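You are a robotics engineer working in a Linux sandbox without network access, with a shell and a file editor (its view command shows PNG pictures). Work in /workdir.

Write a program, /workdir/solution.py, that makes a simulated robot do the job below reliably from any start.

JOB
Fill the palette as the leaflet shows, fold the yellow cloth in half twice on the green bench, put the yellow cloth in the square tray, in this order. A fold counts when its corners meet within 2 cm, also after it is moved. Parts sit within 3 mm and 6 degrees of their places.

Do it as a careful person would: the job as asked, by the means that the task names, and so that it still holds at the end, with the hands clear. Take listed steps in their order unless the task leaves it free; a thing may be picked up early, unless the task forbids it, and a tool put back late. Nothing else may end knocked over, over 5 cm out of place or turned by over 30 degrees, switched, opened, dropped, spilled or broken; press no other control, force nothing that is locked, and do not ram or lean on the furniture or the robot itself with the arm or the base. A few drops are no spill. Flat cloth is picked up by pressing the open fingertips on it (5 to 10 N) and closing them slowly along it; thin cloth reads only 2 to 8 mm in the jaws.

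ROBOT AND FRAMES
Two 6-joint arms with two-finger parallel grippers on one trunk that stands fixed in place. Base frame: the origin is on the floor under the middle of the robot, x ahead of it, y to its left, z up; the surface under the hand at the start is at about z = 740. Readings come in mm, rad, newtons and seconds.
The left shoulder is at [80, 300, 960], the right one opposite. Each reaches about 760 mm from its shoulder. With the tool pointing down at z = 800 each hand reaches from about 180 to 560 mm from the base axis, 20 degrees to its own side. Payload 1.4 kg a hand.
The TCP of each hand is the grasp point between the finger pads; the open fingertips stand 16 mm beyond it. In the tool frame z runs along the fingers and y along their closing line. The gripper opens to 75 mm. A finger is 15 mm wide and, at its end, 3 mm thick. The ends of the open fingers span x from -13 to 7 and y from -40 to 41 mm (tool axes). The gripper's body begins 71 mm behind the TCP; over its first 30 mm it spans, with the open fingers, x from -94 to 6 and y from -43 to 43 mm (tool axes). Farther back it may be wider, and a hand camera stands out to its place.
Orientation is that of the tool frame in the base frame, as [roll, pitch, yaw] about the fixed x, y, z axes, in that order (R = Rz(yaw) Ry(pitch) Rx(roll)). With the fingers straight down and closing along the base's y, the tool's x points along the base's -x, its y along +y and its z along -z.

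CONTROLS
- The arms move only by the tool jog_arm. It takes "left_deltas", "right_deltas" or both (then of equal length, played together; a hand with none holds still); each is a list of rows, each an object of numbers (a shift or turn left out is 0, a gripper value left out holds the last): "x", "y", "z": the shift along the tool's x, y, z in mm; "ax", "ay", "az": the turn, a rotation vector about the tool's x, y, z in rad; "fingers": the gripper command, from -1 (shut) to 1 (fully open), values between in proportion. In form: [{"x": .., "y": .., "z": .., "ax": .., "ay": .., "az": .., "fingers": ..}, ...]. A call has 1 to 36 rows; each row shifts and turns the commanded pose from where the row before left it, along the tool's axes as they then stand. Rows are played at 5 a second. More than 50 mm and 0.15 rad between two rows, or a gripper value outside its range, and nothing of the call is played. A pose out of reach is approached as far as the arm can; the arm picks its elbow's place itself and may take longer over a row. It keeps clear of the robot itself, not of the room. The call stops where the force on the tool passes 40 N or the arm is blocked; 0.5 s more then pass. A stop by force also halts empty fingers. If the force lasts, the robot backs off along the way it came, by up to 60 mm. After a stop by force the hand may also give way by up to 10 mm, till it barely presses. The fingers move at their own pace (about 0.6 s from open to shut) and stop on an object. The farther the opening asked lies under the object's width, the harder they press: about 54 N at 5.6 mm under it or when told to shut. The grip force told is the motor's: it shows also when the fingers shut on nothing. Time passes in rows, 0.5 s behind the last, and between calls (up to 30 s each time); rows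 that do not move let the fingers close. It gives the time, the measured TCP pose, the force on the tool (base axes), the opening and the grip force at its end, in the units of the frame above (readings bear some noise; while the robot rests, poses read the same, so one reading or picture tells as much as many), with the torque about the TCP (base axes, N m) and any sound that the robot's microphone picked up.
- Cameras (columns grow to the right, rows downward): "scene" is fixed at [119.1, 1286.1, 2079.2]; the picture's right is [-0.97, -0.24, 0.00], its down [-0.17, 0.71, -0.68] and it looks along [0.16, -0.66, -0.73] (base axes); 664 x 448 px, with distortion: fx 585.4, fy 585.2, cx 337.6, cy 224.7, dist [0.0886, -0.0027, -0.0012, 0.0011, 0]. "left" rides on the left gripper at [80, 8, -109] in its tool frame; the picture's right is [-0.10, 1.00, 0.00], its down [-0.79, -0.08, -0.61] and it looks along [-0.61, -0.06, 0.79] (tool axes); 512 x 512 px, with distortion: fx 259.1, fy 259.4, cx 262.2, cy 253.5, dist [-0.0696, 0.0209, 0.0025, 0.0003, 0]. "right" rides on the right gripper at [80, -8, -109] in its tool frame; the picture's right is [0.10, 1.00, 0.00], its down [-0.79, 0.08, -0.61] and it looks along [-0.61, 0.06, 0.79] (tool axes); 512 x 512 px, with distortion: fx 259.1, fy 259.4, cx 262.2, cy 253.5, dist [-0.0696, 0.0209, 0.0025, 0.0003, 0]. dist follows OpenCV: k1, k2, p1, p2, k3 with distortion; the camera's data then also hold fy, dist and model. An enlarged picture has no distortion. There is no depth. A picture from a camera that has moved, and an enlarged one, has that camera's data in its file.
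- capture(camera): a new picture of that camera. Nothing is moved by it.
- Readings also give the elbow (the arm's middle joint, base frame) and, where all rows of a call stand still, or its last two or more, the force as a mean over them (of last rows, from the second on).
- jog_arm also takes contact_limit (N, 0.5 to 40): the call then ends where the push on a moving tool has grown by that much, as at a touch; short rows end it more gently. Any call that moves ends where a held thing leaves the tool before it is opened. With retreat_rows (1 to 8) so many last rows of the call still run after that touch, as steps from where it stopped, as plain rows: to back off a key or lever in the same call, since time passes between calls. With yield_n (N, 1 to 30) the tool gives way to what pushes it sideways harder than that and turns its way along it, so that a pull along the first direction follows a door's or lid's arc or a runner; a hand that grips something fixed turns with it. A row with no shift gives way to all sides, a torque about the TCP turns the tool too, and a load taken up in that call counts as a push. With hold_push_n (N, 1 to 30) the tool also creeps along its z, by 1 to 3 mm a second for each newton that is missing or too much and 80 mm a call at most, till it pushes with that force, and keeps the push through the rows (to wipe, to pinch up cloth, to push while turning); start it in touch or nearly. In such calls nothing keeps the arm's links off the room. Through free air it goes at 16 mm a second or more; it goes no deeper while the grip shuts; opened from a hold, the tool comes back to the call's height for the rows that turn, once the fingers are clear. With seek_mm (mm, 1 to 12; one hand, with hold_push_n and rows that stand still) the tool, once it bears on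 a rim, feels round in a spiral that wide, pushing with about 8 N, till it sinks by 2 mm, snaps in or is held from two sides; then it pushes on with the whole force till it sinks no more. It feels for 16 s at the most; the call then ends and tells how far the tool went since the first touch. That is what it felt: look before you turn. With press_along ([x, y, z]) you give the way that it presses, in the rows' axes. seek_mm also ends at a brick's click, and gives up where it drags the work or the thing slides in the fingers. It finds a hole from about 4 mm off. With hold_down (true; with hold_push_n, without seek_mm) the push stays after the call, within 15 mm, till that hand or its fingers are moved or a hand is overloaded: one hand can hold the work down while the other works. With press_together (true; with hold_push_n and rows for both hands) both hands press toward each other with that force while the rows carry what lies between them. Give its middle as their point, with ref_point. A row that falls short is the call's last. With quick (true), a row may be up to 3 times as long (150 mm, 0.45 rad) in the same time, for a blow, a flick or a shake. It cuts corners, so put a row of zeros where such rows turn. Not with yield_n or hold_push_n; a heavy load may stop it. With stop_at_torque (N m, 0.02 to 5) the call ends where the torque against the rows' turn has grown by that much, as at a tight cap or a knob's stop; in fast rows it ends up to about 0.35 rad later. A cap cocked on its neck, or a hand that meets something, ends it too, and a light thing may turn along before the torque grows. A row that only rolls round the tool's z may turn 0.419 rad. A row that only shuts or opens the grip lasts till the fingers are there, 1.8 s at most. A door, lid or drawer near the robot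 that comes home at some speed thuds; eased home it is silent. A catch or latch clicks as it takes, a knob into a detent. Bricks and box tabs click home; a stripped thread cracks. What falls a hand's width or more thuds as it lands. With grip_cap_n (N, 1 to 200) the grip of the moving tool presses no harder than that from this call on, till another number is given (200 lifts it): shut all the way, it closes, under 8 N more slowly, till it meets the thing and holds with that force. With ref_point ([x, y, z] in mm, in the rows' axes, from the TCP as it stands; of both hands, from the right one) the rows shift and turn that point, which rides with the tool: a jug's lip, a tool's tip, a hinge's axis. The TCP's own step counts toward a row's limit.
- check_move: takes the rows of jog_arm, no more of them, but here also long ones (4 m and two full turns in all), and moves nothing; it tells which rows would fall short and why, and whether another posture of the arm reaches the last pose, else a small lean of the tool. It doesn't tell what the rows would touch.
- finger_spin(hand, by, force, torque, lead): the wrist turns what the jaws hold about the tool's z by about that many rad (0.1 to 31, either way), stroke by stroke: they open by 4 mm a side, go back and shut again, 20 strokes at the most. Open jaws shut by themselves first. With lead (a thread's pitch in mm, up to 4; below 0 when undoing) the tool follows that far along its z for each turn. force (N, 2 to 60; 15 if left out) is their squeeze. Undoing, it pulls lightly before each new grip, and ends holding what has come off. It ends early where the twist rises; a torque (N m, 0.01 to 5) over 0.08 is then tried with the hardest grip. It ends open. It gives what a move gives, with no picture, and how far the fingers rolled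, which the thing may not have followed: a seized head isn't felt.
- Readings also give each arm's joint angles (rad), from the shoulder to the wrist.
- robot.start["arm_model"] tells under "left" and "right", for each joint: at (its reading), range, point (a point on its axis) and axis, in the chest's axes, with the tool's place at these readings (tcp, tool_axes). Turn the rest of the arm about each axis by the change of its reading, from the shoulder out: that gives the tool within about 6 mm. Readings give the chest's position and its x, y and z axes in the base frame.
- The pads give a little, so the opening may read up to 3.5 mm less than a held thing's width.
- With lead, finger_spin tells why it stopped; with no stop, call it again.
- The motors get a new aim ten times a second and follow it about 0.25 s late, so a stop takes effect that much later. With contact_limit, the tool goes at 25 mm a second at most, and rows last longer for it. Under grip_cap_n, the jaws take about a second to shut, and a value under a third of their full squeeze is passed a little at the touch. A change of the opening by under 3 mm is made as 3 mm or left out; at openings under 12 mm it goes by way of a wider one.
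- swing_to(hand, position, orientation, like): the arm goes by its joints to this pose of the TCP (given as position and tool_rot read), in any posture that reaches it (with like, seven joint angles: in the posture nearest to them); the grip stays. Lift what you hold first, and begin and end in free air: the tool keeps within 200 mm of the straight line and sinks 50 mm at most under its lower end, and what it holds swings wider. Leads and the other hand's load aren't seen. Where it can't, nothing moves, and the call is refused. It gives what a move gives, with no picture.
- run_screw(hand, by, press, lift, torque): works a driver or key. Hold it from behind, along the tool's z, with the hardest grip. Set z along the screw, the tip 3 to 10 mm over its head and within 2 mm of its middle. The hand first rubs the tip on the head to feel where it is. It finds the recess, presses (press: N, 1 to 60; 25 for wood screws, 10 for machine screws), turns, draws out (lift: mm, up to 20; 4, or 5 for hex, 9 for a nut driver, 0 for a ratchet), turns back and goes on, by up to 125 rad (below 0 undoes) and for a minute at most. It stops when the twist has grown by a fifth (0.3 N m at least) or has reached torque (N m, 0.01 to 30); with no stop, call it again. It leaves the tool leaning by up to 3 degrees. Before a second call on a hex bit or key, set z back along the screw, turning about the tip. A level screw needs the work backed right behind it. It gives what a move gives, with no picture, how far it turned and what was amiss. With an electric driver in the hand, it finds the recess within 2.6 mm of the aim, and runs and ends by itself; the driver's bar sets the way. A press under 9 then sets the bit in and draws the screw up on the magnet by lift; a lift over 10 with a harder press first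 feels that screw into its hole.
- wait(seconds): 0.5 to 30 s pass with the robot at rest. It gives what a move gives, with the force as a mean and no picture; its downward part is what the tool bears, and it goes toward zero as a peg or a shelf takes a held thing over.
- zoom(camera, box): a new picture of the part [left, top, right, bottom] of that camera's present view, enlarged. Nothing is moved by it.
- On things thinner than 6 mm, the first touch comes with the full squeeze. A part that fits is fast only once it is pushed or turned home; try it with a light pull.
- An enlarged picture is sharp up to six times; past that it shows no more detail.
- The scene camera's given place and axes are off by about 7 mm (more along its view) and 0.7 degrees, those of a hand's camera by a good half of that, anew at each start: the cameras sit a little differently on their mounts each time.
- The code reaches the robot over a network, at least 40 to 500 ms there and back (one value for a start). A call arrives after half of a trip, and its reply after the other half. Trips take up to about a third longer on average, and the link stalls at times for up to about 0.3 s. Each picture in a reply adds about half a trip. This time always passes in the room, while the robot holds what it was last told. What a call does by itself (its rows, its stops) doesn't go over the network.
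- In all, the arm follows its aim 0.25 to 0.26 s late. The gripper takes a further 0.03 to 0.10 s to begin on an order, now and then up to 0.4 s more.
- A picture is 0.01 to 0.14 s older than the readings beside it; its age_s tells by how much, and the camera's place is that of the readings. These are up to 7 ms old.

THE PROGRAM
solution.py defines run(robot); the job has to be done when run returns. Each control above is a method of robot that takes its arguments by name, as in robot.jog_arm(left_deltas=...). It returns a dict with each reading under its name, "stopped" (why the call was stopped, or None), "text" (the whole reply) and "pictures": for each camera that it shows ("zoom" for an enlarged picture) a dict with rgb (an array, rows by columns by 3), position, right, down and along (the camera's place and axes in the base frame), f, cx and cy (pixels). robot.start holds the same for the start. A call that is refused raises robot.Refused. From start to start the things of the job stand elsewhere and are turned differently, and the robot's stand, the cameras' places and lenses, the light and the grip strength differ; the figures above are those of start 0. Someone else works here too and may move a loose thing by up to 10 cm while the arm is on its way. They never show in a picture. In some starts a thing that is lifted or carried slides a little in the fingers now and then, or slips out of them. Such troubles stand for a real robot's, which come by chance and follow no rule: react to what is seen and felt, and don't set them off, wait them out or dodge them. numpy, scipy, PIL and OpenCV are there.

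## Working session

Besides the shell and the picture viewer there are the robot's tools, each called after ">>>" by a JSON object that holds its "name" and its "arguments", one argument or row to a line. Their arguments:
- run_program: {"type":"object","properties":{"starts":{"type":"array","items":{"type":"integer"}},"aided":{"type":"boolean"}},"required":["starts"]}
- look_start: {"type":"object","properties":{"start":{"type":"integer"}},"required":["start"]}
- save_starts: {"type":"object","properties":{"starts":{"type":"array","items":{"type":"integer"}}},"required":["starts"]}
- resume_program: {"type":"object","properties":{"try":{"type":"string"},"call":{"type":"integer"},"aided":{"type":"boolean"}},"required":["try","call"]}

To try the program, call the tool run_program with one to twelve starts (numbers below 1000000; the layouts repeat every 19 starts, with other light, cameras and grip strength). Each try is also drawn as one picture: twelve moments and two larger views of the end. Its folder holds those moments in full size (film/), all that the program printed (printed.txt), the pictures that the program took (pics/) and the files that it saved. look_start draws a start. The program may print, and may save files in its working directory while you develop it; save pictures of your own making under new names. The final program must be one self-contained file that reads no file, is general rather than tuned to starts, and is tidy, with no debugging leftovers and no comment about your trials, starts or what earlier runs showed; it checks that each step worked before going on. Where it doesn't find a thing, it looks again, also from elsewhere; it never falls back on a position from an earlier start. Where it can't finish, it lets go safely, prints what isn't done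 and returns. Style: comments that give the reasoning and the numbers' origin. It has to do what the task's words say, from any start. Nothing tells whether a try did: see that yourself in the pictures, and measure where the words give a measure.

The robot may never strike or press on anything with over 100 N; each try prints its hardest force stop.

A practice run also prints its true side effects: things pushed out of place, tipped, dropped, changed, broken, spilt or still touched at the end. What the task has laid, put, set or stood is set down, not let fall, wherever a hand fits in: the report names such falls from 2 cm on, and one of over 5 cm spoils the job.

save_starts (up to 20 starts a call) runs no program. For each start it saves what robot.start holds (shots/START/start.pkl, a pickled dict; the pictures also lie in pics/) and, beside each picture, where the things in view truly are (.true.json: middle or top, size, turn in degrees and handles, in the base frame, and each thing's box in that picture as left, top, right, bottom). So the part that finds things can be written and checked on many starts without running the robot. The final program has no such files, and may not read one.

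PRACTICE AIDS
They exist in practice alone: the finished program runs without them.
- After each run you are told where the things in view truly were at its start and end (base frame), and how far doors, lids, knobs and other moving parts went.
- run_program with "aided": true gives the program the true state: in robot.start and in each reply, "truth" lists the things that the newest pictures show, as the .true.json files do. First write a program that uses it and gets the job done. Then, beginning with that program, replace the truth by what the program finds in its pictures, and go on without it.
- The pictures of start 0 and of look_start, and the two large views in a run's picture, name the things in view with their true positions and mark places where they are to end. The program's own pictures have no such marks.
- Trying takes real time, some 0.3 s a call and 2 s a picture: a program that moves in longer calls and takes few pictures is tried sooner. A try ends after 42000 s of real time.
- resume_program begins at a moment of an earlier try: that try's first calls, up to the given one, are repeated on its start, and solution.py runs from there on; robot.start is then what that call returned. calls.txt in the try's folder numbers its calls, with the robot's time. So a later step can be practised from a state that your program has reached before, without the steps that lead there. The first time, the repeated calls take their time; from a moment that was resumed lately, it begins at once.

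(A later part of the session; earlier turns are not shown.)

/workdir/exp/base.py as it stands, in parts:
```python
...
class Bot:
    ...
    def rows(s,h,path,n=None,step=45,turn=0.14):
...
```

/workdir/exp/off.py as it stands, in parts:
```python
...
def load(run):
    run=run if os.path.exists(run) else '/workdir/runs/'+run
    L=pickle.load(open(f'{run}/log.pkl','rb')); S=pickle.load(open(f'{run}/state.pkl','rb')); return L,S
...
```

>>> {"name": "run_program", "arguments": {
  "starts": [10,14,19,2,21,25,28,38,44,47,6,9],
  "aided": true
}}

```text
start 10: the program ran to its end; ended at 497 s after 384 calls; force stops 0; side effects: none; picture: runs/059_start10/film.png
truly, at the start (base frame, mm): china palette middle [360.0, 318.0, 748.0], turned -90.0 degrees; yellow paint pan middle [613.0, 333.0, 753.0], turned -176.0 degrees; orange paint pan middle [447.0, 168.0, 749.0], turned -30.0 degrees; red paint pan middle [640.0, 296.0, 749.0], turned 178.0 degrees; purple paint pan middle [573.0, 380.0, 758.0], turned 86.0 degrees; blue paint pan middle [591.0, 165.0, 749.0], turned -60.0 degrees; green paint pan middle [516.0, 146.0, 749.0], turned 19.0 degrees; brown paint pan middle [479.0, 460.0, 755.0], turned 32.0 degrees; black paint pan middle [474.0, 332.0, 758.0], turned -102.0 degrees; yellow cloth middle [508.0, -8.0, 766.0], its own corners [[425.0, -3.0, 741.0], [488.0, -82.0, 741.0], [539.0, -84.0, 741.0], [587.0, 113.0, 741.0]], 24% lying open; green bench top [650.0, 250.0, 740.0], turned -90.0 degrees; square tray top [422.0, -273.0, 745.0], turned -86.0 degrees; square tray middle [422.0, -273.0, 755.0], turned -86.0 degrees
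truly, at the end (base frame, mm): china palette middle [365.0, 334.0, 748.0], turned -91.0 degrees; yellow paint pan middle [613.0, 333.0, 753.0], turned -176.0 degrees; orange paint pan middle [392.0, 391.0, 765.0], turned -92.0 degrees; red paint pan middle [640.0, 296.0, 749.0], turned 178.0 degrees; purple paint pan middle [573.0, 380.0, 758.0], turned 86.0 degrees; blue paint pan middle [398.0, 345.0, 764.0], turned -104.0 degrees; green paint pan middle [392.0, 302.0, 765.0], turned 89.0 degrees; brown paint pan middle [479.0, 460.0, 755.0], turned 32.0 degrees; black paint pan middle [474.0, 332.0, 758.0], turned -102.0 degrees; yellow cloth middle [319.0, 138.0, 745.0], its own corners [[273.0, 214.0, 742.0], [243.0, 209.0, 749.0], [238.0, 191.0, 751.0], [245.0, 207.0, 746.0]], 26% lying open; green bench top [650.0, 250.0, 740.0], turned -90.0 degrees; square tray top [396.0, -293.0, 745.0], turned -91.0 degrees; pan board middle [515.0, 330.0, 744.0], turned -90.0 degrees; square tray middle [396.0, -293.0, 755.0], turned -91.0 degrees

start 14: the program ran to its end; ended at 461 s after 346 calls; force stops 0; side effects: quay tray was pushed out of place; picture: runs/059_start14/film.png
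truly, at the start (base frame, mm): china palette middle [305.0, 358.0, 748.0], turned -90.0 degrees; yellow paint pan middle [477.0, 335.0, 758.0], turned -20.0 degrees; orange paint pan middle [409.0, 321.0, 758.0], turned -132.0 degrees; red paint pan middle [595.0, 449.0, 749.0], turned -150.0 degrees; purple paint pan middle [403.0, 521.0, 758.0], turned -8.0 degrees; blue paint pan middle [503.0, 401.0, 758.0], turned 39.0 degrees; green paint pan middle [436.0, 452.0, 758.0], turned -143.0 degrees; brown paint pan middle [500.0, 524.0, 758.0], turned -90.0 degrees; black paint pan middle [434.0, 251.0, 749.0], turned -42.0 degrees; yellow cloth middle [472.0, 133.0, 760.0], its own corners [[409.0, 143.0, 741.0], [489.0, 73.0, 741.0], [540.0, 74.0, 741.0], [497.0, 280.0, 742.0]], 28% lying open; green bench top [600.0, 350.0, 740.0], turned -90.0 degrees; square tray top [352.0, -205.0, 745.0], turned -82.0 degrees; pan board middle [465.0, 430.0, 744.0], turned -90.0 degrees; square tray middle [352.0, -205.0, 755.0], turned -82.0 degrees
truly, at the end (base frame, mm): china palette middle [305.0, 358.0, 748.0], turned -90.0 degrees; yellow paint pan middle [477.0, 335.0, 758.0], turned -20.0 degrees; orange paint pan middle [409.0, 321.0, 758.0], turned -132.0 degrees; red paint pan middle [595.0, 449.0, 749.0], turned -150.0 degrees; purple paint pan middle [403.0, 521.0, 758.0], turned -8.0 degrees; blue paint pan middle [503.0, 401.0, 758.0], turned 39.0 degrees; green paint pan middle [436.0, 452.0, 758.0], turned -143.0 degrees; brown paint pan middle [500.0, 524.0, 758.0], turned -90.0 degrees; black paint pan middle [434.0, 251.0, 749.0], turned -42.0 degrees; yellow cloth middle [343.0, 164.0, 745.0], its own corners [[283.0, 253.0, 747.0], [287.0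, 253.0, 750.0], [269.0, 227.0, 753.0], [281.0, 247.0, 744.0]], 26% lying open; green bench top [600.0, 350.0, 740.0], turned -90.0 degrees; square tray top [376.0, -276.0, 745.0], turned -91.0 degrees; pan board middle [465.0, 430.0, 744.0], turned -90.0 degrees; square tray middle [376.0, -276.0, 755.0], turned -91.0 degrees

start 19: the program ran to its end; ended at 621 s after 377 calls; force stops 0; side effects: quay tray was pushed out of place; picture: runs/059_start19/film.png
truly, at the start (base frame, mm): china palette middle [254.0, 324.0, 748.0], turned -87.0 degrees; yellow paint pan middle [501.0, 333.0, 749.0], turned 176.0 degrees; orange paint pan middle [309.0, 170.0, 749.0], turned 100.0 degrees; red paint pan middle [450.0, 298.0, 758.0], turned 0.0 degrees; purple paint pan middle [443.0, 368.0, 758.0], turned 105.0 degrees; blue paint pan middle [463.0, 200.0, 755.0], turned -171.0 degrees; green paint pan middle [395.0, 299.0, 758.0], turned 86.0 degrees; brown paint pan middle [467.0, 443.0, 758.0], turned 19.0 degrees; black paint pan middle [366.0, 158.0, 749.0], turned -22.0 degrees; yellow cloth middle [393.0, 13.0, 759.0], its own corners [[321.0, 6.0, 741.0], [405.0, -57.0, 741.0], [456.0, -59.0, 741.0], [457.0, 156.0, 741.0]], 27% lying open; green bench top [550.0, 250.0, 740.0], turned -90.0 degrees; square tray top [305.0, -291.0, 745.0], turned -82.0 degrees; pan board middle [415.0, 330.0, 744.0], turned -90.0 degrees; square tray middle [305.0, -291.0, 755.0], turned -82.0 degrees
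truly, at the end (base frame, mm): china palette middle [258.0, 339.0, 748.0], turned -86.0 degrees; yellow paint pan middle [501.0, 333.0, 749.0], turned 176.0 degrees; orange paint pan middle [279.0, 399.0, 765.0], turned 90.0 degrees; red paint pan middle [450.0, 298.0, 758.0], turned 0.0 degrees; purple paint pan middle [443.0, 368.0, 758.0], turned 105.0 degrees; blue paint pan middle [279.0, 356.0, 765.0], turned -88.0 degrees; green paint pan middle [375.0, 321.0, 758.0], turned 87.0 degrees; brown paint pan middle [467.0, 443.0, 758.0], turned 19.0 degrees; black paint pan middle [281.0, 310.0, 765.0], turned 91.0 degrees; yellow cloth middle [348.0, 138.0, 746.0], its own corners [[273.0, 202.0, 742.0], [273.0, 218.0, 741.0], [270.0, 207.0, 748.0], [272.0, 196.0, 741.0]], 24% lying open; green bench top [550.0, 250.0, 740.0], turned -90.0 degrees; square tray top [375.0, -295.0, 745.0], turned -90.0 degrees; pan board middle [415.0, 330.0, 744.0], turned -90.0 degrees; square tray middle [375.0, -295.0, 755.0], turned -90.0 degrees

start 2: the program ran to its end; ended at 488 s after 356 calls; force stops 0; side effects: quay tray was pushed out of place; picture: runs/059_start2/film.png
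truly, at the start (base frame, mm): china palette middle [308.0, 375.0, 748.0], turned -95.0 degrees; yellow paint pan middle [577.0, 383.0, 749.0], turned 132.0 degrees; orange paint pan middle [397.0, 215.0, 749.0], turned -163.0 degrees; red paint pan middle [500.0, 348.0, 758.0], turned 0.0 degrees; purple paint pan middle [479.0, 419.0, 758.0], turned -91.0 degrees; blue paint pan middle [472.0, 226.0, 749.0], turned -121.0 degrees; green paint pan middle [441.0, 356.0, 758.0], turned 65.0 degrees; brown paint pan middle [548.0, 498.0, 754.0], turned 169.0 degrees; black paint pan middle [314.0, 205.0, 749.0], turned 27.0 degrees; yellow cloth middle [431.0, 45.0, 760.0], its own corners [[369.0, 46.0, 741.0], [443.0, -25.0, 741.0], [477.0, -25.0, 741.0], [461.0, 190.0, 741.0]], 28% lying open; green bench top [600.0, 300.0, 740.0], turned -90.0 degrees; square tray top [325.0, -214.0, 745.0], turned -85.0 degrees; square tray middle [325.0, -214.0, 755.0], turned -85.0 degrees; pan board middle [465.0, 380.0, 744.0], turned -90.0 degrees
truly, at the end (base frame, mm): china palette middle [308.0, 375.0, 748.0], turned -95.0 degrees; yellow paint pan middle [577.0, 383.0, 749.0], turned 132.0 degrees; orange paint pan middle [339.0, 433.0, 765.0], turned -89.0 degrees; red paint pan middle [500.0, 348.0, 758.0], turned 0.0 degrees; purple paint pan middle [479.0, 419.0, 758.0], turned -91.0 degrees; blue paint pan middle [334.0, 389.0, 765.0], turned -90.0 degrees; green paint pan middle [441.0, 356.0, 758.0], turned 65.0 degrees; brown paint pan middle [548.0, 498.0, 754.0], turned 169.0 degrees; black paint pan middle [331.0, 344.0, 765.0], turned 90.0 degrees; yellow cloth middle [331.0, 137.0, 744.0], its own corners [[246.0, 196.0, 742.0], [242.0, 201.0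, 743.0], [243.0, 183.0, 758.0], [246.0, 195.0, 741.0]], 26% lying open; green bench top [600.0, 300.0, 740.0], turned -90.0 degrees; square tray top [368.0, -275.0, 745.0], turned -90.0 degrees; pan board middle [465.0, 380.0, 744.0], turned -90.0 degrees; square tray middle [368.0, -275.0, 755.0], turned -90.0 degrees

start 21: the program ran to its end; ended at 473 s after 359 calls; force stops 0; side effects: quay tray was pushed out of place; picture: runs/059_start21/film.png
truly, at the start (base frame, mm): china palette middle [308.0, 375.0, 748.0], turned -95.0 degrees; yellow paint pan middle [577.0, 383.0, 749.0], turned 132.0 degrees; orange paint pan middle [397.0, 215.0, 749.0], turned -163.0 degrees; red paint pan middle [500.0, 348.0, 758.0], turned 0.0 degrees; purple paint pan middle [479.0, 419.0, 758.0], turned -91.0 degrees; blue paint pan middle [472.0, 226.0, 749.0], turned -121.0 degrees; green paint pan middle [441.0, 356.0, 758.0], turned 65.0 degrees; brown paint pan middle [548.0, 498.0, 754.0], turned 169.0 degrees; black paint pan middle [314.0, 205.0, 749.0], turned 27.0 degrees; yellow cloth middle [431.0, 45.0, 760.0], its own corners [[369.0, 46.0, 741.0], [443.0, -25.0, 741.0], [477.0, -25.0, 741.0], [461.0, 190.0, 741.0]], 28% lying open; green bench top [600.0, 300.0, 740.0], turned -90.0 degrees; square tray top [325.0, -214.0, 745.0], turned -85.0 degrees; pan board middle [465.0, 380.0, 744.0], turned -90.0 degrees; square tray middle [325.0, -214.0, 755.0], turned -85.0 degrees
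truly, at the end (base frame, mm): china palette middle [308.0, 375.0, 748.0], turned -95.0 degrees; yellow paint pan middle [577.0, 383.0, 749.0], turned 132.0 degrees; orange paint pan middle [339.0, 432.0, 765.0], turned -90.0 degrees; red paint pan middle [500.0, 348.0, 758.0], turned 0.0 degrees; purple paint pan middle [479.0, 419.0, 758.0], turned -91.0 degrees; blue paint pan middle [333.0, 387.0, 765.0], turned -90.0 degrees; green paint pan middle [441.0, 356.0, 758.0], turned 65.0 degrees; brown paint pan middle [548.0, 498.0, 754.0], turned 169.0 degrees; black paint pan middle [334.0, 347.0, 764.0], turned 96.0 degrees; yellow cloth middle [336.0, 151.0, 744.0], its own corners [[256.0, 215.0, 742.0], [251.0, 225.0, 746.0], [256.0, 202.0, 752.0], [253.0, 211.0, 741.0]], 25% lying open; green bench top [600.0, 300.0, 740.0], turned -90.0 degrees; square tray top [373.0, -279.0, 745.0], turned -90.0 degrees; pan board middle [465.0, 380.0, 744.0], turned -90.0 degrees; square tray middle [373.0, -279.0, 755.0], turned -90.0 degrees

start 25: the program ran to its end; ended at 508 s after 402 calls; force stops 0; side effects: quay tray was pushed out of place; picture: runs/059_start25/film.png
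truly, at the start (base frame, mm): china palette middle [308.0, 319.0, 748.0], turned -83.0 degrees; yellow paint pan middle [583.0, 380.0, 749.0], turned 164.0 degrees; orange paint pan middle [419.0, 216.0, 749.0], turned -5.0 degrees; red paint pan middle [509.0, 373.0, 758.0], turned 118.0 degrees; purple paint pan middle [517.0, 426.0, 758.0], turned -71.0 degrees; blue paint pan middle [560.0, 216.0, 749.0], turned -49.0 degrees; green paint pan middle [430.0, 411.0, 758.0], turned 0.0 degrees; brown paint pan middle [503.0, 499.0, 758.0], turned 125.0 degrees; black paint pan middle [433.0, 314.0, 758.0], turned 170.0 degrees; yellow cloth middle [404.0, 81.0, 760.0], its own corners [[336.0, 107.0, 741.0], [390.0, 15.0, 741.0], [444.0, -7.0, 741.0], [530.0, 174.0, 741.0]], 25% lying open; green bench top [600.0, 300.0, 740.0], turned -90.0 degrees; square tray top [339.0, -134.0, 745.0], turned -94.0 degrees; square tray middle [339.0, -134.0, 755.0], turned -94.0 degrees; pan board middle [465.0, 380.0, 744.0], turned -90.0 degrees
truly, at the end (base frame, mm): china palette middle [312.0, 339.0, 748.0], turned -84.0 degrees; yellow paint pan middle [583.0, 380.0, 749.0], turned 164.0 degrees; orange paint pan middle [333.0, 399.0, 765.0], turned 89.0 degrees; red paint pan middle [509.0, 373.0, 758.0], turned 118.0 degrees; purple paint pan middle [517.0, 426.0, 758.0], turned -71.0 degrees; blue paint pan middle [335.0, 356.0, 765.0], turned -90.0 degrees; green paint pan middle [430.0, 411.0, 758.0], turned 0.0 degrees; brown paint pan middle [503.0, 499.0, 758.0], turned 125.0 degrees; black paint pan middle [433.0, 314.0, 758.0], turned 170.0 degrees; yellow cloth middle [358.0, 111.0, 744.0], its own corners [[283.0, 182.0, 743.0], [287.0, 192.0,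 744.0], [264.0, 152.0, 746.0], [285.0, 181.0, 741.0]], 28% lying open; green bench top [600.0, 300.0, 740.0], turned -90.0 degrees; square tray top [382.0, -298.0, 745.0], turned -90.0 degrees; square tray middle [382.0, -298.0, 755.0], turned -90.0 degrees; pan board middle [465.0, 380.0, 744.0], turned -90.0 degrees

start 28: the program ran to its end; ended at 521 s after 350 calls; force stops 0; side effects: none; picture: runs/059_start28/film.png
truly, at the start (base frame, mm): china palette middle [354.0, 339.0, 748.0], turned -90.0 degrees; yellow paint pan middle [645.0, 393.0, 749.0], turned -19.0 degrees; orange paint pan middle [433.0, 200.0, 749.0], turned -57.0 degrees; red paint pan middle [541.0, 381.0, 758.0], turned -19.0 degrees; purple paint pan middle [480.0, 474.0, 758.0], turned -90.0 degrees; blue paint pan middle [550.0, 285.0, 758.0], turned -90.0 degrees; green paint pan middle [502.0, 204.0, 749.0], turned -137.0 degrees; brown paint pan middle [569.0, 480.0, 758.0], turned -53.0 degrees; black paint pan middle [480.0, 348.0, 758.0], turned -90.0 degrees; yellow cloth middle [432.0, 95.0, 759.0], its own corners [[364.0, 108.0, 741.0], [425.0, 18.0, 741.0], [474.0, 13.0, 741.0], [548.0, 186.0, 743.0]], 24% lying open; green bench top [650.0, 300.0, 740.0], turned -90.0 degrees; square tray top [395.0, -236.0, 745.0], turned -99.0 degrees; pan board middle [515.0, 380.0, 744.0], turned -90.0 degrees; square tray middle [395.0, -236.0, 755.0], turned -99.0 degrees
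truly, at the end (base frame, mm): china palette middle [354.0, 339.0, 748.0], turned -90.0 degrees; yellow paint pan middle [645.0, 393.0, 749.0], turned -19.0 degrees; orange paint pan middle [386.0, 399.0, 765.0], turned -90.0 degrees; red paint pan middle [541.0, 381.0, 758.0], turned -19.0 degrees; purple paint pan middle [480.0, 474.0, 758.0], turned -90.0 degrees; blue paint pan middle [550.0, 285.0, 758.0], turned -90.0 degrees; green paint pan middle [380.0, 354.0, 765.0], turned -90.0 degrees; brown paint pan middle [569.0, 480.0, 758.0], turned -53.0 degrees; black paint pan middle [480.0, 348.0, 758.0], turned -90.0 degrees; yellow cloth middle [370.0, 122.0, 744.0], its own corners [[291.0, 192.0, 742.0], [287.0, 187.0, 746.0], [279.0, 168.0, 745.0], [290.0, 187.0, 741.0]], 27% lying open; green bench top [650.0, 300.0, 740.0], turned -90.0 degrees; square tray top [386.0, -284.0, 745.0], turned -91.0 degrees; square tray middle [386.0, -284.0, 755.0], turned -91.0 degrees; pan board middle [515.0, 380.0, 744.0], turned -90.0 degrees

start 38: the program ran to its end; ended at 485 s after 378 calls; force stops 0; side effects: quay tray was pushed out of place; picture: runs/059_start38/film.png
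truly, at the start (base frame, mm): china palette middle [254.0, 324.0, 748.0], turned -87.0 degrees; yellow paint pan middle [501.0, 333.0, 749.0], turned 176.0 degrees; orange paint pan middle [309.0, 170.0, 749.0], turned 100.0 degrees; red paint pan middle [450.0, 298.0, 758.0], turned 0.0 degrees; purple paint pan middle [443.0, 368.0, 758.0], turned 105.0 degrees; blue paint pan middle [463.0, 200.0, 755.0], turned -171.0 degrees; green paint pan middle [395.0, 299.0, 758.0], turned 86.0 degrees; brown paint pan middle [467.0, 443.0, 758.0], turned 19.0 degrees; black paint pan middle [366.0, 158.0, 749.0], turned -22.0 degrees; yellow cloth middle [393.0, 13.0, 759.0], its own corners [[321.0, 6.0, 741.0], [405.0, -57.0, 741.0], [456.0, -59.0, 741.0], [457.0, 156.0, 741.0]], 27% lying open; green bench top [550.0, 250.0, 740.0], turned -90.0 degrees; square tray top [305.0, -291.0, 745.0], turned -82.0 degrees; pan board middle [415.0, 330.0, 744.0], turned -90.0 degrees; square tray middle [305.0, -291.0, 755.0], turned -82.0 degrees
truly, at the end (base frame, mm): china palette middle [257.0, 338.0, 748.0], turned -86.0 degrees; yellow paint pan middle [501.0, 333.0, 749.0], turned 176.0 degrees; orange paint pan middle [279.0, 397.0, 765.0], turned 89.0 degrees; red paint pan middle [450.0, 298.0, 758.0], turned 0.0 degrees; purple paint pan middle [443.0, 368.0, 758.0], turned 105.0 degrees; blue paint pan middle [281.0, 355.0, 765.0], turned -92.0 degrees; green paint pan middle [395.0, 299.0, 758.0], turned 86.0 degrees; brown paint pan middle [467.0, 443.0, 758.0], turned 19.0 degrees; black paint pan middle [283.0, 308.0, 765.0], turned 89.0 degrees; yellow cloth middle [357.0, 135.0, 744.0], its own corners [[285.0, 209.0, 743.0], [288.0, 218.0, 745.0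], [281.0, 197.0, 749.0], [286.0, 206.0, 741.0]], 25% lying open; green bench top [550.0, 250.0, 740.0], turned -90.0 degrees; square tray top [372.0, -296.0, 745.0], turned -90.0 degrees; pan board middle [415.0, 330.0, 744.0], turned -90.0 degrees; square tray middle [372.0, -296.0, 755.0], turned -90.0 degrees; palette leaflet middle [728.0, 270.0, 873.0], turned -108.0 degrees

start 44: the program ran to its end; ended at 475 s after 377 calls; force stops 0; side effects: quay tray was pushed out of place; picture: runs/059_start44/film.png
truly, at the start (base frame, mm): china palette middle [308.0, 319.0, 748.0], turned -83.0 degrees; yellow paint pan middle [583.0, 380.0, 749.0], turned 164.0 degrees; orange paint pan middle [419.0, 216.0, 749.0], turned -5.0 degrees; red paint pan middle [509.0, 373.0, 758.0], turned 118.0 degrees; purple paint pan middle [517.0, 426.0, 758.0], turned -71.0 degrees; blue paint pan middle [560.0, 216.0, 749.0], turned -49.0 degrees; green paint pan middle [430.0, 411.0, 758.0], turned 0.0 degrees; brown paint pan middle [503.0, 499.0, 758.0], turned 125.0 degrees; black paint pan middle [433.0, 314.0, 758.0], turned 170.0 degrees; yellow cloth middle [404.0, 81.0, 760.0], its own corners [[336.0, 107.0, 741.0], [390.0, 15.0, 741.0], [444.0, -7.0, 741.0], [530.0, 174.0, 741.0]], 25% lying open; green bench top [600.0, 300.0, 740.0], turned -90.0 degrees; square tray top [339.0, -134.0, 745.0], turned -94.0 degrees; square tray middle [339.0, -134.0, 755.0], turned -94.0 degrees; pan board middle [465.0, 380.0, 744.0], turned -90.0 degrees
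truly, at the end (base frame, mm): china palette middle [312.0, 340.0, 748.0], turned -84.0 degrees; yellow paint pan middle [583.0, 380.0, 749.0], turned 164.0 degrees; orange paint pan middle [329.0, 398.0, 765.0], turned 88.0 degrees; red paint pan middle [509.0, 373.0, 758.0], turned 118.0 degrees; purple paint pan middle [517.0, 426.0, 758.0], turned -71.0 degrees; blue paint pan middle [332.0, 355.0, 765.0], turned -91.0 degrees; green paint pan middle [430.0, 411.0, 758.0], turned 0.0 degrees; brown paint pan middle [503.0, 499.0, 758.0], turned 125.0 degrees; black paint pan middle [433.0, 314.0, 758.0], turned 170.0 degrees; yellow cloth middle [342.0, 126.0, 746.0], its own corners [[249.0, 161.0, 741.0], [255.0, 177.0, 745.0], [254.0, 150.0, 766.0], [252.0, 180.0, 741.0]], 26% lying open; green bench top [600.0, 300.0, 740.0], turned -90.0 degrees; square tray top [380.0, -297.0, 745.0], turned -90.0 degrees; square tray middle [380.0, -297.0, 755.0], turned -90.0 degrees; pan board middle [465.0, 380.0, 744.0], turned -90.0 degrees

start 47: the program ran to its end; ended at 570 s after 367 calls; force stops 0; side effects: none; picture: runs/059_start47/film.png
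truly, at the start (base frame, mm): china palette middle [354.0, 339.0, 748.0], turned -90.0 degrees; yellow paint pan middle [645.0, 393.0, 749.0], turned -19.0 degrees; orange paint pan middle [433.0, 200.0, 749.0], turned -57.0 degrees; red paint pan middle [541.0, 381.0, 758.0], turned -19.0 degrees; purple paint pan middle [480.0, 474.0, 758.0], turned -90.0 degrees; blue paint pan middle [550.0, 285.0, 758.0], turned -90.0 degrees; green paint pan middle [502.0, 204.0, 749.0], turned -137.0 degrees; brown paint pan middle [569.0, 480.0, 758.0], turned -53.0 degrees; black paint pan middle [480.0, 348.0, 758.0], turned -90.0 degrees; yellow cloth middle [432.0, 95.0, 759.0], its own corners [[364.0, 108.0, 741.0], [425.0, 18.0, 741.0], [474.0, 13.0, 741.0], [548.0, 186.0, 743.0]], 24% lying open; green bench top [650.0, 300.0, 740.0], turned -90.0 degrees; square tray top [395.0, -236.0, 745.0], turned -99.0 degrees; pan board middle [515.0, 380.0, 744.0], turned -90.0 degrees; square tray middle [395.0, -236.0, 755.0], turned -99.0 degrees
truly, at the end (base frame, mm): china palette middle [354.0, 339.0, 748.0], turned -90.0 degrees; yellow paint pan middle [645.0, 393.0, 749.0], turned -19.0 degrees; orange paint pan middle [378.0, 396.0, 765.0], turned -89.0 degrees; red paint pan middle [541.0, 381.0, 758.0], turned -19.0 degrees; purple paint pan middle [480.0, 474.0, 758.0], turned -90.0 degrees; blue paint pan middle [550.0, 285.0, 758.0], turned -90.0 degrees; green paint pan middle [383.0, 350.0, 765.0], turned -96.0 degrees; brown paint pan middle [569.0, 480.0, 758.0], turned -53.0 degrees; black paint pan middle [480.0, 348.0, 758.0], turned -90.0 degrees; yellow cloth middle [377.0, 143.0, 747.0], its own corners [[311.0, 211.0, 745.0], [333.0,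 234.0, 741.0], [301.0, 215.0, 745.0], [313.0, 209.0, 743.0]], 24% lying open; green bench top [650.0, 300.0, 740.0], turned -90.0 degrees; square tray top [389.0, -280.0, 745.0], turned -90.0 degrees; pan board middle [515.0, 380.0, 744.0], turned -90.0 degrees; square tray middle [389.0, -280.0, 755.0], turned -90.0 degrees

start 6: the program ran to its end; ended at 520 s after 369 calls; force stops 0; side effects: quay tray was pushed out of place; picture: runs/059_start6/film.png
truly, at the start (base frame, mm): china palette middle [308.0, 319.0, 748.0], turned -83.0 degrees; yellow paint pan middle [583.0, 380.0, 749.0], turned 164.0 degrees; orange paint pan middle [419.0, 216.0, 749.0], turned -5.0 degrees; red paint pan middle [509.0, 373.0, 758.0], turned 118.0 degrees; purple paint pan middle [517.0, 426.0, 758.0], turned -71.0 degrees; blue paint pan middle [560.0, 216.0, 749.0], turned -49.0 degrees; green paint pan middle [430.0, 411.0, 758.0], turned 0.0 degrees; brown paint pan middle [503.0, 499.0, 758.0], turned 125.0 degrees; black paint pan middle [433.0, 314.0, 758.0], turned 170.0 degrees; yellow cloth middle [404.0, 81.0, 760.0], its own corners [[336.0, 107.0, 741.0], [390.0, 15.0, 741.0], [444.0, -7.0, 741.0], [530.0, 174.0, 741.0]], 25% lying open; green bench top [600.0, 300.0, 740.0], turned -90.0 degrees; square tray top [339.0, -134.0, 745.0], turned -94.0 degrees; square tray middle [339.0, -134.0, 755.0], turned -94.0 degrees; pan board middle [465.0, 380.0, 744.0], turned -90.0 degrees
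truly, at the end (base frame, mm): china palette middle [312.0, 339.0, 748.0], turned -84.0 degrees; yellow paint pan middle [583.0, 380.0, 749.0], turned 164.0 degrees; orange paint pan middle [330.0, 399.0, 765.0], turned 89.0 degrees; red paint pan middle [509.0, 373.0, 758.0], turned 118.0 degrees; purple paint pan middle [517.0, 426.0, 758.0], turned -71.0 degrees; blue paint pan middle [332.0, 355.0, 765.0], turned -92.0 degrees; green paint pan middle [430.0, 411.0, 758.0], turned 0.0 degrees; brown paint pan middle [503.0, 499.0, 758.0], turned 125.0 degrees; black paint pan middle [433.0, 314.0, 758.0], turned 170.0 degrees; yellow cloth middle [347.0, 139.0, 745.0], its own corners [[263.0, 195.0, 743.0], [264.0, 212.0, 747.0], [260.0, 193.0, 746.0], [265.0, 194.0, 741.0]], 26% lying open; green bench top [600.0, 300.0, 740.0], turned -90.0 degrees; square tray top [377.0, -296.0, 745.0], turned -90.0 degrees; pan board middle [465.0, 380.0, 744.0], turned -90.0 degrees; square tray middle [377.0, -296.0, 755.0], turned -90.0 degrees

start 9: the program ran to its end; ended at 529 s after 401 calls; force stops 0; side effects: quay tray was pushed out of place; picture: runs/059_start9/film.png
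truly, at the start (base frame, mm): china palette middle [354.0, 339.0, 748.0], turned -90.0 degrees; yellow paint pan middle [645.0, 393.0, 749.0], turned -19.0 degrees; orange paint pan middle [433.0, 200.0, 749.0], turned -57.0 degrees; red paint pan middle [541.0, 381.0, 758.0], turned -19.0 degrees; purple paint pan middle [480.0, 474.0, 758.0], turned -90.0 degrees; blue paint pan middle [550.0, 285.0, 758.0], turned -90.0 degrees; green paint pan middle [502.0, 204.0, 749.0], turned -137.0 degrees; brown paint pan middle [569.0, 480.0, 758.0], turned -53.0 degrees; black paint pan middle [480.0, 348.0, 758.0], turned -90.0 degrees; yellow cloth middle [432.0, 95.0, 759.0], its own corners [[364.0, 108.0, 741.0], [425.0, 18.0, 741.0], [474.0, 13.0, 741.0], [548.0, 186.0, 743.0]], 24% lying open; green bench top [650.0, 300.0, 740.0], turned -90.0 degrees; square tray top [395.0, -236.0, 745.0], turned -99.0 degrees; pan board middle [515.0, 380.0, 744.0], turned -90.0 degrees; square tray middle [395.0, -236.0, 755.0], turned -99.0 degrees
truly, at the end (base frame, mm): china palette middle [354.0, 339.0, 748.0], turned -90.0 degrees; yellow paint pan middle [645.0, 393.0, 749.0], turned -19.0 degrees; orange paint pan middle [380.0, 399.0, 765.0], turned -90.0 degrees; red paint pan middle [541.0, 381.0, 758.0], turned -19.0 degrees; purple paint pan middle [480.0, 474.0, 758.0], turned -90.0 degrees; blue paint pan middle [550.0, 285.0, 758.0], turned -90.0 degrees; green paint pan middle [378.0, 357.0, 765.0], turned -89.0 degrees; brown paint pan middle [569.0, 480.0, 758.0], turned -53.0 degrees; black paint pan middle [480.0, 348.0, 758.0], turned -90.0 degrees; yellow cloth middle [391.0, 139.0, 746.0], its own corners [[293.0, 178.0, 742.0], [296.0,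 176.0, 751.0], [293.0, 173.0, 753.0], [294.0, 172.0, 741.0]], 25% lying open; green bench top [650.0, 300.0, 740.0], turned -90.0 degrees; square tray top [385.0, -289.0, 745.0], turned -90.0 degrees; pan board middle [515.0, 380.0, 744.0], turned -90.0 degrees; square tray middle [385.0, -289.0, 755.0], turned -90.0 degrees
```

```bash
cd /workdir; for s in 10 14 19 2 21 25 28 38 44 47 6 9; do echo "== $s"; cat runs/059_start$s/story.txt | cut -c1-330; grep -h EXC runs/059_start$s/printed.txt | cut -c1-200; done
```

```text
== 10
pans(t0,r0,tr0) pans(t60,r78,tr0) s s F1 
 fold1 11,10,-14 | 11,16,28 F2 
 fold2 26,11,-12 | 7,6,-4 | 5,-6,1 = 30 
 iron 28,7,-4 | 3,4,0 | -1,-11,3 = 34 st[11/15|34] 
 thick 1.6 4.6 
 T o46 b14 s0.5 f9: w45.8 o-13/3.5 i36/4.4 L0,0,0,0 | w28.8 o3/3.8 i35/4.6 L-1,-1,-1,0 | w11.6 o19/4.1 i34/4.4 L-5,-3,-7,-9 | w3.2 o28/4.1 i34/5.0 L-4,-2,-7,-9 | w3.2 o35/8.1 i41/9.2 L9,9,6,5 
 T o46 b14 s3.5 f9: w46.0 o-15/1.4 i34/5.1 L0,0,0,0 | w29.6 o-3/1.2 i30/4.4 L-1,-1,0,-1 | w13.6 o12/5.3 i28/8.1 L-1,-2,-1,-1 | w10.0 o16/2.5 i29/4.5 L-1,-2,-1,-1 | w9.6 o15/17.7 i27/19.5 L-2,-1,-1,-2 
 T o56 b14 s2.0 f13: w55.8 o-13/2.3 i45/4.9 L0,-1,0,-1 | w35.8 o6/3.1 i45/5.1 L0,-1,-1,-1 | w14.6 o28/3.1 i45/4.8 L-3,-3,-3,-4 | w3.6 o37/4.0 i44/5.0 L-1,-3,-3,-3 | w3.6 o46/11.9 i52/13.2 L7,6,6,5 
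 end 28,7,-4 | -2,2,3 | -7,-16,5 = 42 | real 1026
== 14
pans(t0,r0,tr0) s s F1 
 fold1 3,8,3 | 1,9,2 F2 
 fold2 1,7,3 | 7,6,8 | 11,-5,10 = 17 
 iron 1,7,3 | 6,7,7 | 9,0,7 = 11 st[15/12|11] 
 thick 2.7 4.6 
 T o46 b14 s3.5 f9: w45.2 o-14/2.3 i35/5.7 L0,0,0,0 | w29.3 o-4/2.4 i28/5.2 L-7,-7,-7,-7 | w12.9 o10/2.6 i26/5.3 L-2,-3,-3,-9 | w2.7 o30/3.9 i36/5.0 L6,6,6,-3 | w2.3 o33/8.6 i39/9.7 L14,14,13,5 
 T o56 b14 s2.0 f13: w55.9 o-14/1.6 i45/3.9 L0,0,0,0 | w35.3 o7/1.6 i45/3.8 L0,0,0,0 | w15.6 o28/1.6 i47/3.5 L-1,-1,-1,0 | w9.9 o36/1.5 i49/3.6 L0,-1,0,0 | w9.1 o43/7.4 i55/9.7 L7,7,7,8 
 T o46 b14 s0.5 f9: w46.0 o-14/4.7 i35/5.5 L0,0,1,0 | w28.5 o5/4.9 i36/5.9 L1,1,1,1 | w11.8 o22/5.4 i36/5.9 L-1,-1,-1,-1 | w4.2 o30/4.7 i37/5.8 L4,3,3,-9 | w3.8 o36/11.4 i43/12.6 L12,11,11,-1 
 end 2,6,3 | 6,6,6 | -12,-20,9 = 31 | real 1064
== 19
pans(t0,r0,tr0) pans(t75,r96,tr0) s s F1 
 fold1 2,6,1 | 5,15,11 F2 
 fold2 2,5,1 | 2,12,0 | 7,12,16 = 21 
 iron 1,5,1 | -1,20,0 | 4,18,7 = 20 st[8/7|20] 
 thick 1.9 4.2 
 T o56 b14 s2.0 f13: w55.4 o-13/1.4 i45/3.9 L0,0,0,0 | w36.1 o8/1.3 i47/3.9 L1,1,1,1 | w15.1 o28/2.1 i47/3.7 L1,0,0,1 | w9.8 o35/2.0 i48/4.0 L1,0,0,1 | w9.5 o41/8.4 i54/10.7 L13,12,13,14 
 T o46 b14 s0.5 f9: w45.9 o-12/2.5 i37/3.8 L0,0,0,0 | w29.7 o3/3.4 i36/3.8 L-1,-1,0,-1 | w12.0 o20/3.5 i35/3.8 L-2,-2,-1,-2 | w3.4 o27/2.9 i33/3.8 L-2,-2,-1,-6 | w3.4 o31/7.6 i37/8.7 L-1,0,1,-4 
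 T o46 b14 s3.5 f9: w45.9 o-14/2.1 i34/5.9 L0,-1,-1,0 | w29.4 o2/2.2 i34/5.7 L-1,-2,-2,-2 | w12.9 o19/6.4 i34/9.1 L-1,-2,-1,-5 | w4.2 o26/4.7 i33/5.8 L-1,-2,0,-5 | w4.2 o22/16.6 i29/17.6 L-2,-3,-4,-9 
 end 1,6,1 | 1,22,0 | -2,11,7 = 22 | real 1243
== 2
pans(t0,r0,tr0) s s F1 
 fold1 3,1,9 | -3,17,1 F2 
 fold2 1,1,2 | -2,1,4 | 13,-4,28 = 31 
 iron 1,1,1 | -4,7,1 | 4,2,14 = 16 st[15/13|16] 
 thick 2.5 4.9 
 T o46 b14 s0.5 f9: w46.2 o-14/4.0 i35/5.0 L0,0,0,0 | w29.2 o3/4.1 i35/4.9 L0,0,0,0 | w12.0 o13/8.9 i28/8.9 L-4,-3,-3,-6 | w3.4 o19/4.7 i26/5.5 L-4,-3,-3,-9 | w3.4 o15/17.4 i22/18.2 L-5,-4,-5,-13 
 T o46 b14 s3.5 f9: w45.6 o-14/2.0 i34/5.6 L0,0,0,0 | w29.4 o-3/2.1 i30/5.2 L-2,-2,-1,-2 | w13.7 o13/2.3 i29/5.2 L-3,-3,-3,-4 | w9.7 o23/2.6 i35/4.8 L-3,-4,-3,-4 | w3.1 o32/15.0 i38/16.2 L-4,-5,-5,-9 
 T o56 b14 s2.0 f13: w55.9 o-14/2.7 i45/5.3 L0,0,-1,-1 | w35.9 o6/3.0 i45/5.3 L0,0,-1,-1 | w15.1 o27/3.6 i45/5.3 L-1,-1,-2,-2 | w3.8 o36/4.1 i43/5.2 L-1,-1,-2,-4 | w3.8 o45/11.0 i52/12.3 L8,8,7,6 
 end 0,1,1 | -4,6,2 | -3,-12,17 = 23 | real 1052
== 21
pans(t0,r0,tr0) s s F1 
 fold1 9,0,7 | -1,8,2 F2 
 fold2 7,4,6 | 10,13,16 | 12,-12,26 = 31 
 iron 4,4,1 | -1,17,3 | 10,10,8 = 17 st[13/14|17] 
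 thick 2.5 4.8 
 T o46 b14 s3.5 f9: w46.0 o-14/2.4 i35/6.2 L0,0,0,-1 | w29.1 o-2/2.5 i30/5.3 L-5,-6,-5,-6 | w12.5 o11/7.6 i26/10.1 L-4,-4,-4,-10 | w3.4 o16/3.9 i23/4.9 L-4,-4,-5,-14 | w3.1 o14/17.6 i20/18.4 L-7,-7,-8,-17 
 T o56 b14 s2.0 f13: w55.6 o-13/1.7 i45/4.5 L0,0,0,0 | w35.9 o5/1.9 i44/4.0 L-1,0,0,0 | w14.6 o26/2.5 i44/4.2 L-3,-3,-3,-3 | w3.9 o33/3.1 i40/4.1 L-7,-6,-6,-6 | w3.4 o37/9.7 i44/10.8 L-6,-5,-5,-5 
 T o46 b14 s0.5 f9: w46.0 o-14/4.4 i35/5.7 L0,0,0,0 | w28.6 o3/5.1 i35/5.7 L0,0,-1,-1 | w13.0 o19/5.2 i35/5.7 L-1,-1,-1,-2 | w3.9 o25/5.3 i32/6.2 L0,0,-1,-8 | w3.6 o33/11.3 i39/12.4 L10,9,9,1 
 end 3,4,1 | -2,14,5 | 3,-9,11 = 24 | real 1015
== 25
pans(t0,r0,tr0) pans(t55,r73,tr0) s ! s s F1 
 fold1 1,4,1 | 0,4,0 F2 
 fold2 -1,2,2 | 6,13,2 | -3,1,13 = 18 
 iron -1,2,2 | 1,13,2 | -9,1,7 = 16 st[16/16|16] 
 thick 3.8 5.7 
 T o56 b14 s2.0 f13: w56.2 o-14/2.4 i45/5.0 L0,0,0,0 | w35.5 o7/2.8 i45/5.1 L0,0,0,0 | w17.0 o26/3.3 i46/5.1 L0,-1,0,0 | w8.9 o32/3.6 i43/5.5 L2,2,2,-3 | w3.0 o44/16.3 i49/17.5 L15,15,15,-1 
 T o46 b14 s0.5 f9: w45.5 o-15/4.5 i34/5.3 L0,0,0,0 | w29.2 o2/4.4 i34/5.1 L0,0,0,0 | w11.5 o14/10.0 i29/10.1 L0,0,0,0 | w3.7 o19/5.4 i26/6.4 L0,0,0,0 | w3.3 o16/20.8 i22/21.5 L-2,-2,-2,-4 
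 T o46 b14 s3.5 f9: w46.2 o-14/3.6 i35/7.1 L-1,0,-1,-2 | w28.9 o2/3.5 i34/6.9 L-4,-3,-4,-6 | w11.8 o20/4.6 i35/7.2 L-2,-2,-3,-4 | w5.9 o27/5.4 i36/7.0 L-1,-1,-2,-11 | w3.3 o33/13.6 i39/14.8 L8,8,7,-5 
 end -2,1,2 | 2,11,3 | -21,-29,5 = 46 | real 1060
== 28
pans(t0,r0,tr0) s s F1 
 fold1 5,6,3 | 4,6,2 F2 
 fold2 3,6,0 | 1,2,7 | -4,-7,9 = 17 
 iron 2,5,1 | -1,1,5 | -6,-6,5 = 14 st[14/14|14] 
 thick 3.3 5.9 
 T o46 b14 s0.5 f9: w45.5 o-13/4.6 i35/5.6 L0,0,0,1 | w29.0 o3/5.0 i35/5.6 L0,0,0,0 | w9.9 o12/10.5 i25/10.4 L-2,-2,-3,-11 | w2.6 o18/7.8 i24/8.5 L-3,-4,-5,-15 | w2.6 o13/20.1 i18/20.8 L-10,-11,-11,-20 
 T o46 b14 s3.5 f9: w46.0 o-14/2.4 i35/6.0 L0,0,0,0 | w29.3 o-3/2.9 i29/5.8 L-3,-2,-2,-3 | w13.2 o13/6.0 i28/8.7 L-3,-3,-3,-4 | w8.8 o16/4.2 i28/6.0 L-3,-3,-3,-4 | w8.4 o13/19.7 i24/21.2 L-5,-5,-5,-7 
 T o56 b14 s2.0 f13: w55.9 o-15/3.9 i44/6.3 L0,0,0,0 | w36.1 o6/4.5 i45/6.7 L0,0,0,0 | w14.5 o28/4.8 i45/6.7 L0,0,0,-2 | w9.0 o36/4.7 i48/6.6 L0,1,1,-1 | w8.8 o43/12.0 i55/14.1 L11,11,11,10 
 end 1,5,1 | -3,0,5 | -11,-19,4 = 27 | real 1086
== 38
pans(t0,r0,tr0) pans(t59,r80,tr0) s s F1 
 fold1 2,3,2 | 3,4,1 F2 
 fold2 0,3,2 | 3,12,8 | 5,2,14 = 15 
 iron 0,2,2 | 0,15,5 | 4,7,10 = 15 st[10/10|15] 
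 thick 3.1 5.2 
 T o46 b14 s3.5 f9: w45.6 o-15/2.6 i34/5.9 L0,0,0,0 | w28.8 o-3/2.6 i29/5.6 L-5,-5,-5,-5 | w13.8 o13/2.9 i29/5.8 L-7,-7,-7,-7 | w10.8 o23/3.0 i37/5.6 L-1,-1,-1,-1 | w10.2 o28/8.5 i41/11.2 L8,8,9,8 
 T o56 b14 s2.0 f13: w55.8 o-14/1.8 i44/4.4 L0,0,1,0 | w35.4 o6/1.9 i44/4.1 L0,0,0,0 | w15.8 o23/2.5 i42/4.1 L-1,-1,-1,-1 | w9.6 o32/2.0 i44/4.2 L0,0,0,0 | w7.6 o39/8.3 i50/10.3 L7,7,8,7 
 T o46 b14 s0.5 f9: w45.8 o-14/4.6 i35/5.9 L0,0,0,0 | w28.8 o2/5.7 i34/6.3 L-1,-1,-1,-1 | w12.4 o17/5.7 i32/6.0 L-4,-4,-5,-6 | w8.6 o20/4.9 i32/6.5 L-3,-3,-3,-7 | w8.2 o28/10.9 i39/12.8 L6,6,6,2 
 end -1,3,2 | 2,12,4 | -5,-9,8 = 22 | real 1032
== 44
pans(t0,r0,tr0) pans(t53,r67,tr0) s s F1 
 fold1 -5,-16,0 | 5,22,13 F2 
 fold2 -4,-15,0 | -2,-6,7 | -2,-7,19 = 20 
 iron -4,-21,0 | -1,-5,4 | -4,-5,12 = 21 st[11/2|21] 
 thick 2.5 4.3 
 T o56 b14 s2.0 f13: w55.6 o-14/1.5 i44/3.9 L0,0,0,0 | w36.0 o6/1.8 i45/4.2 L0,0,0,0 | w14.0 o24/7.0 i41/8.3 L2,3,3,3 | w3.6 o29/3.7 i36/4.6 L4,5,6,-10 | w3.2 o26/17.1 i32/17.8 L4,5,5,-14 
 T o46 b14 s0.5 f9: w45.5 o-13/3.2 i35/4.3 L0,0,0,0 | w29.2 o3/3.6 i35/4.3 L0,0,0,0 | w11.4 o21/3.8 i35/4.2 L-2,-1,-2,-2 | w3.0 o28/3.7 i34/4.6 L-2,-1,-2,-2 | w2.9 o34/10.1 i39/11.2 L1,1,1,1 
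 T o46 b14 s3.5 f9: w46.0 o-14/2.2 i34/6.2 L0,0,0,0 | w29.4 o1/2.6 i33/6.0 L-1,-2,-1,-2 | w10.7 o15/7.9 i28/10.0 L1,0,1,-4 | w2.3 o18/4.5 i23/5.3 L6,6,6,-2 | w2.3 o14/17.3 i20/18.0 L6,6,6,-4 
 end -3,-19,0 | 3,-3,4 | 2,-30,25 = 39 | real 964
== 47
pans(t0,r0,tr0) s s F1 
 fold1 0,5,2 | 4,9,3 F2 
 fold2 -2,3,2 | 8,6,13 | 6,4,30 = 30 
 iron -1,2,1 | 18,26,-2 | 2,18,2 = 31 st[56/53|31] 
 thick 2.6 4.1 
 T o46 b14 s0.5 f9: w45.8 o-13/3.2 i35/4.3 L0,0,0,1 | w29.4 o3/4.1 i35/4.4 L0,-1,0,1 | w12.5 o18/4.1 i33/4.5 L-2,-3,-2,-1 | w3.1 o28/3.6 i34/4.5 L5,5,5,7 | w3.1 o32/9.5 i38/10.6 L13,13,13,15 
 T o46 b14 s3.5 f9: w46.0 o-13/1.3 i36/5.0 L0,0,0,0 | w29.1 o-2/1.1 i30/4.1 L-1,-1,-2,-2 | w10.9 o13/5.9 i27/8.3 L-5,-5,-5,-5 | w9.6 o16/2.7 i29/4.8 L-5,-5,-5,-5 | w9.1 o13/18.2 i25/20.0 L-5,-5,-5,-5 
 T o56 b14 s2.0 f13: w55.9 o-13/1.9 i45/4.9 L0,0,0,0 | w35.9 o8/2.3 i46/4.8 L0,-1,0,0 | w13.3 o21/7.4 i37/8.4 L2,2,1,-9 | w4.7 o27/3.9 i35/4.9 L2,2,0,-12 | w3.6 o28/14.1 i34/14.9 L3,3,1,-11 
 end -2,2,2 | 20,25,-2 | -12,6,2 = 37 | real 1212
== 6
pans(t0,r0,tr0) pans(t59,r78,tr0) s s F1 
 fold1 -2,0,2 | 4,1,2 F2 
 fold2 -2,1,2 | 7,21,3 | 9,-2,8 = 23 
 iron -2,0,2 | 4,22,4 | 4,5,4 = 22 st[30/20|22] 
 thick 2.2 4.1 
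 T o46 b14 s3.5 f9: w46.1 o-15/1.8 i34/5.3 L0,0,0,0 | w29.8 o-5/2.0 i28/4.9 L-6,-6,-6,-6 | w13.8 o12/2.1 i28/5.0 L-10,-10,-9,-10 | w10.6 o23/2.2 i36/4.8 L-4,-4,-2,-3 | w10.1 o29/6.9 i41/9.5 L5,5,6,6 
 T o56 b14 s2.0 f13: w55.4 o-14/0.7 i44/3.6 L0,0,0,0 | w35.8 o5/1.2 i44/3.4 L0,0,0,0 | w13.8 o29/1.8 i46/3.6 L-8,-9,-7,-8 | w9.0 o36/1.2 i48/3.2 L-10,-11,-9,-10 | w8.0 o41/8.7 i52/10.7 L-9,-10,-7,-8 
 T o46 b14 s0.5 f9: w45.4 o-14/4.4 i35/5.2 L0,0,0,0 | w29.4 o3/4.6 i36/5.3 L0,0,0,0 | w13.0 o18/4.8 i34/5.3 L-1,-1,-1,-2 | w3.4 o30/4.7 i36/5.7 L5,5,1,-1 | w3.4 o37/11.3 i43/12.5 L17,17,12,11 
 end -2,1,2 | -1,18,6 | -5,-1,5 = 19 | real 1116
== 9
pans(t0,r0,tr0) s s F1 
 fold1 2,3,0 | -4,34,0 F2 
 fold2 1,6,1 | 5,-1,11 | 14,18,7 = 23 
 iron 1,5,0 | 5,-1,8 | 8,20,4 = 21 st[16/17|21] 
 thick 1.9 4.4 
 T o56 b14 s2.0 f13: w55.8 o-13/1.7 i45/4.2 L0,0,0,0 | w36.0 o7/2.0 i46/4.4 L0,1,0,0 | w16.7 o21/2.6 i41/4.1 L0,1,1,1 | w4.3 o35/3.2 i43/4.5 L4,7,7,7 | w4.3 o45/9.6 i53/11.1 L20,24,23,22 
 T o46 b14 s0.5 f9: w45.3 o-13/3.3 i35/4.2 L0,0,0,0 | w29.4 o3/3.6 i35/4.3 L0,0,0,0 | w11.2 o10/8.5 i24/8.4 L0,-1,0,-1 | w2.2 o18/4.3 i23/5.0 L-7,-10,-8,-16 | w2.2 o14/17.6 i19/18.3 L-12,-15,-13,-21 
 T o46 b14 s3.5 f9: w45.9 o-14/2.2 i35/5.7 L0,0,0,0 | w29.4 o4/2.0 i36/5.7 L0,0,0,0 | w12.1 o17/7.8 i32/10.2 L3,2,3,-6 | w12.1 o17/8.0 i32/10.4 L3,2,3,-6 | w4.3 o8/37.3 i15/38.1 L-21,-21,-20,-33 
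 end -1,6,1 | 2,4,10 | -1,1,12 = 12 | real 1193
```

```bash
cd /workdir; cat > exp/tp.py <<'E'
import pickle,sys,cv2,numpy as np
order=[10,14,19,2,21,25,28,38,44,47,6,9]; rows=[]
run=sys.argv[1]
for spec in sys.argv[2:]:
    s,j=map(int,spec.split(':')); L=[l for l in pickle.load(open(f'/workdir/runs/{run}_start{s}/log.pkl','rb')) if l['tag']=='trial%d'%j and l['cam']=='left']
    ims=[cv2.resize(l['pic']['rgb'],(260,260),interpolation=cv2.INTER_AREA) for l in L[:6]]
    ims+= [np.zeros((260,260,3),'u1')]*(6-len(ims)); r=np.hstack(ims); cv2.putText(r,spec,(4,16),0,.55,(255,0,0),2); rows.append(r)
cv2.imwrite('/workdir/v/a.png',np.vstack(rows)[...,::-1])
E
python3 exp/tp.py 059 19:0 9:0 44:0 10:2 21:1 28:0
```

```text
(no output)
```

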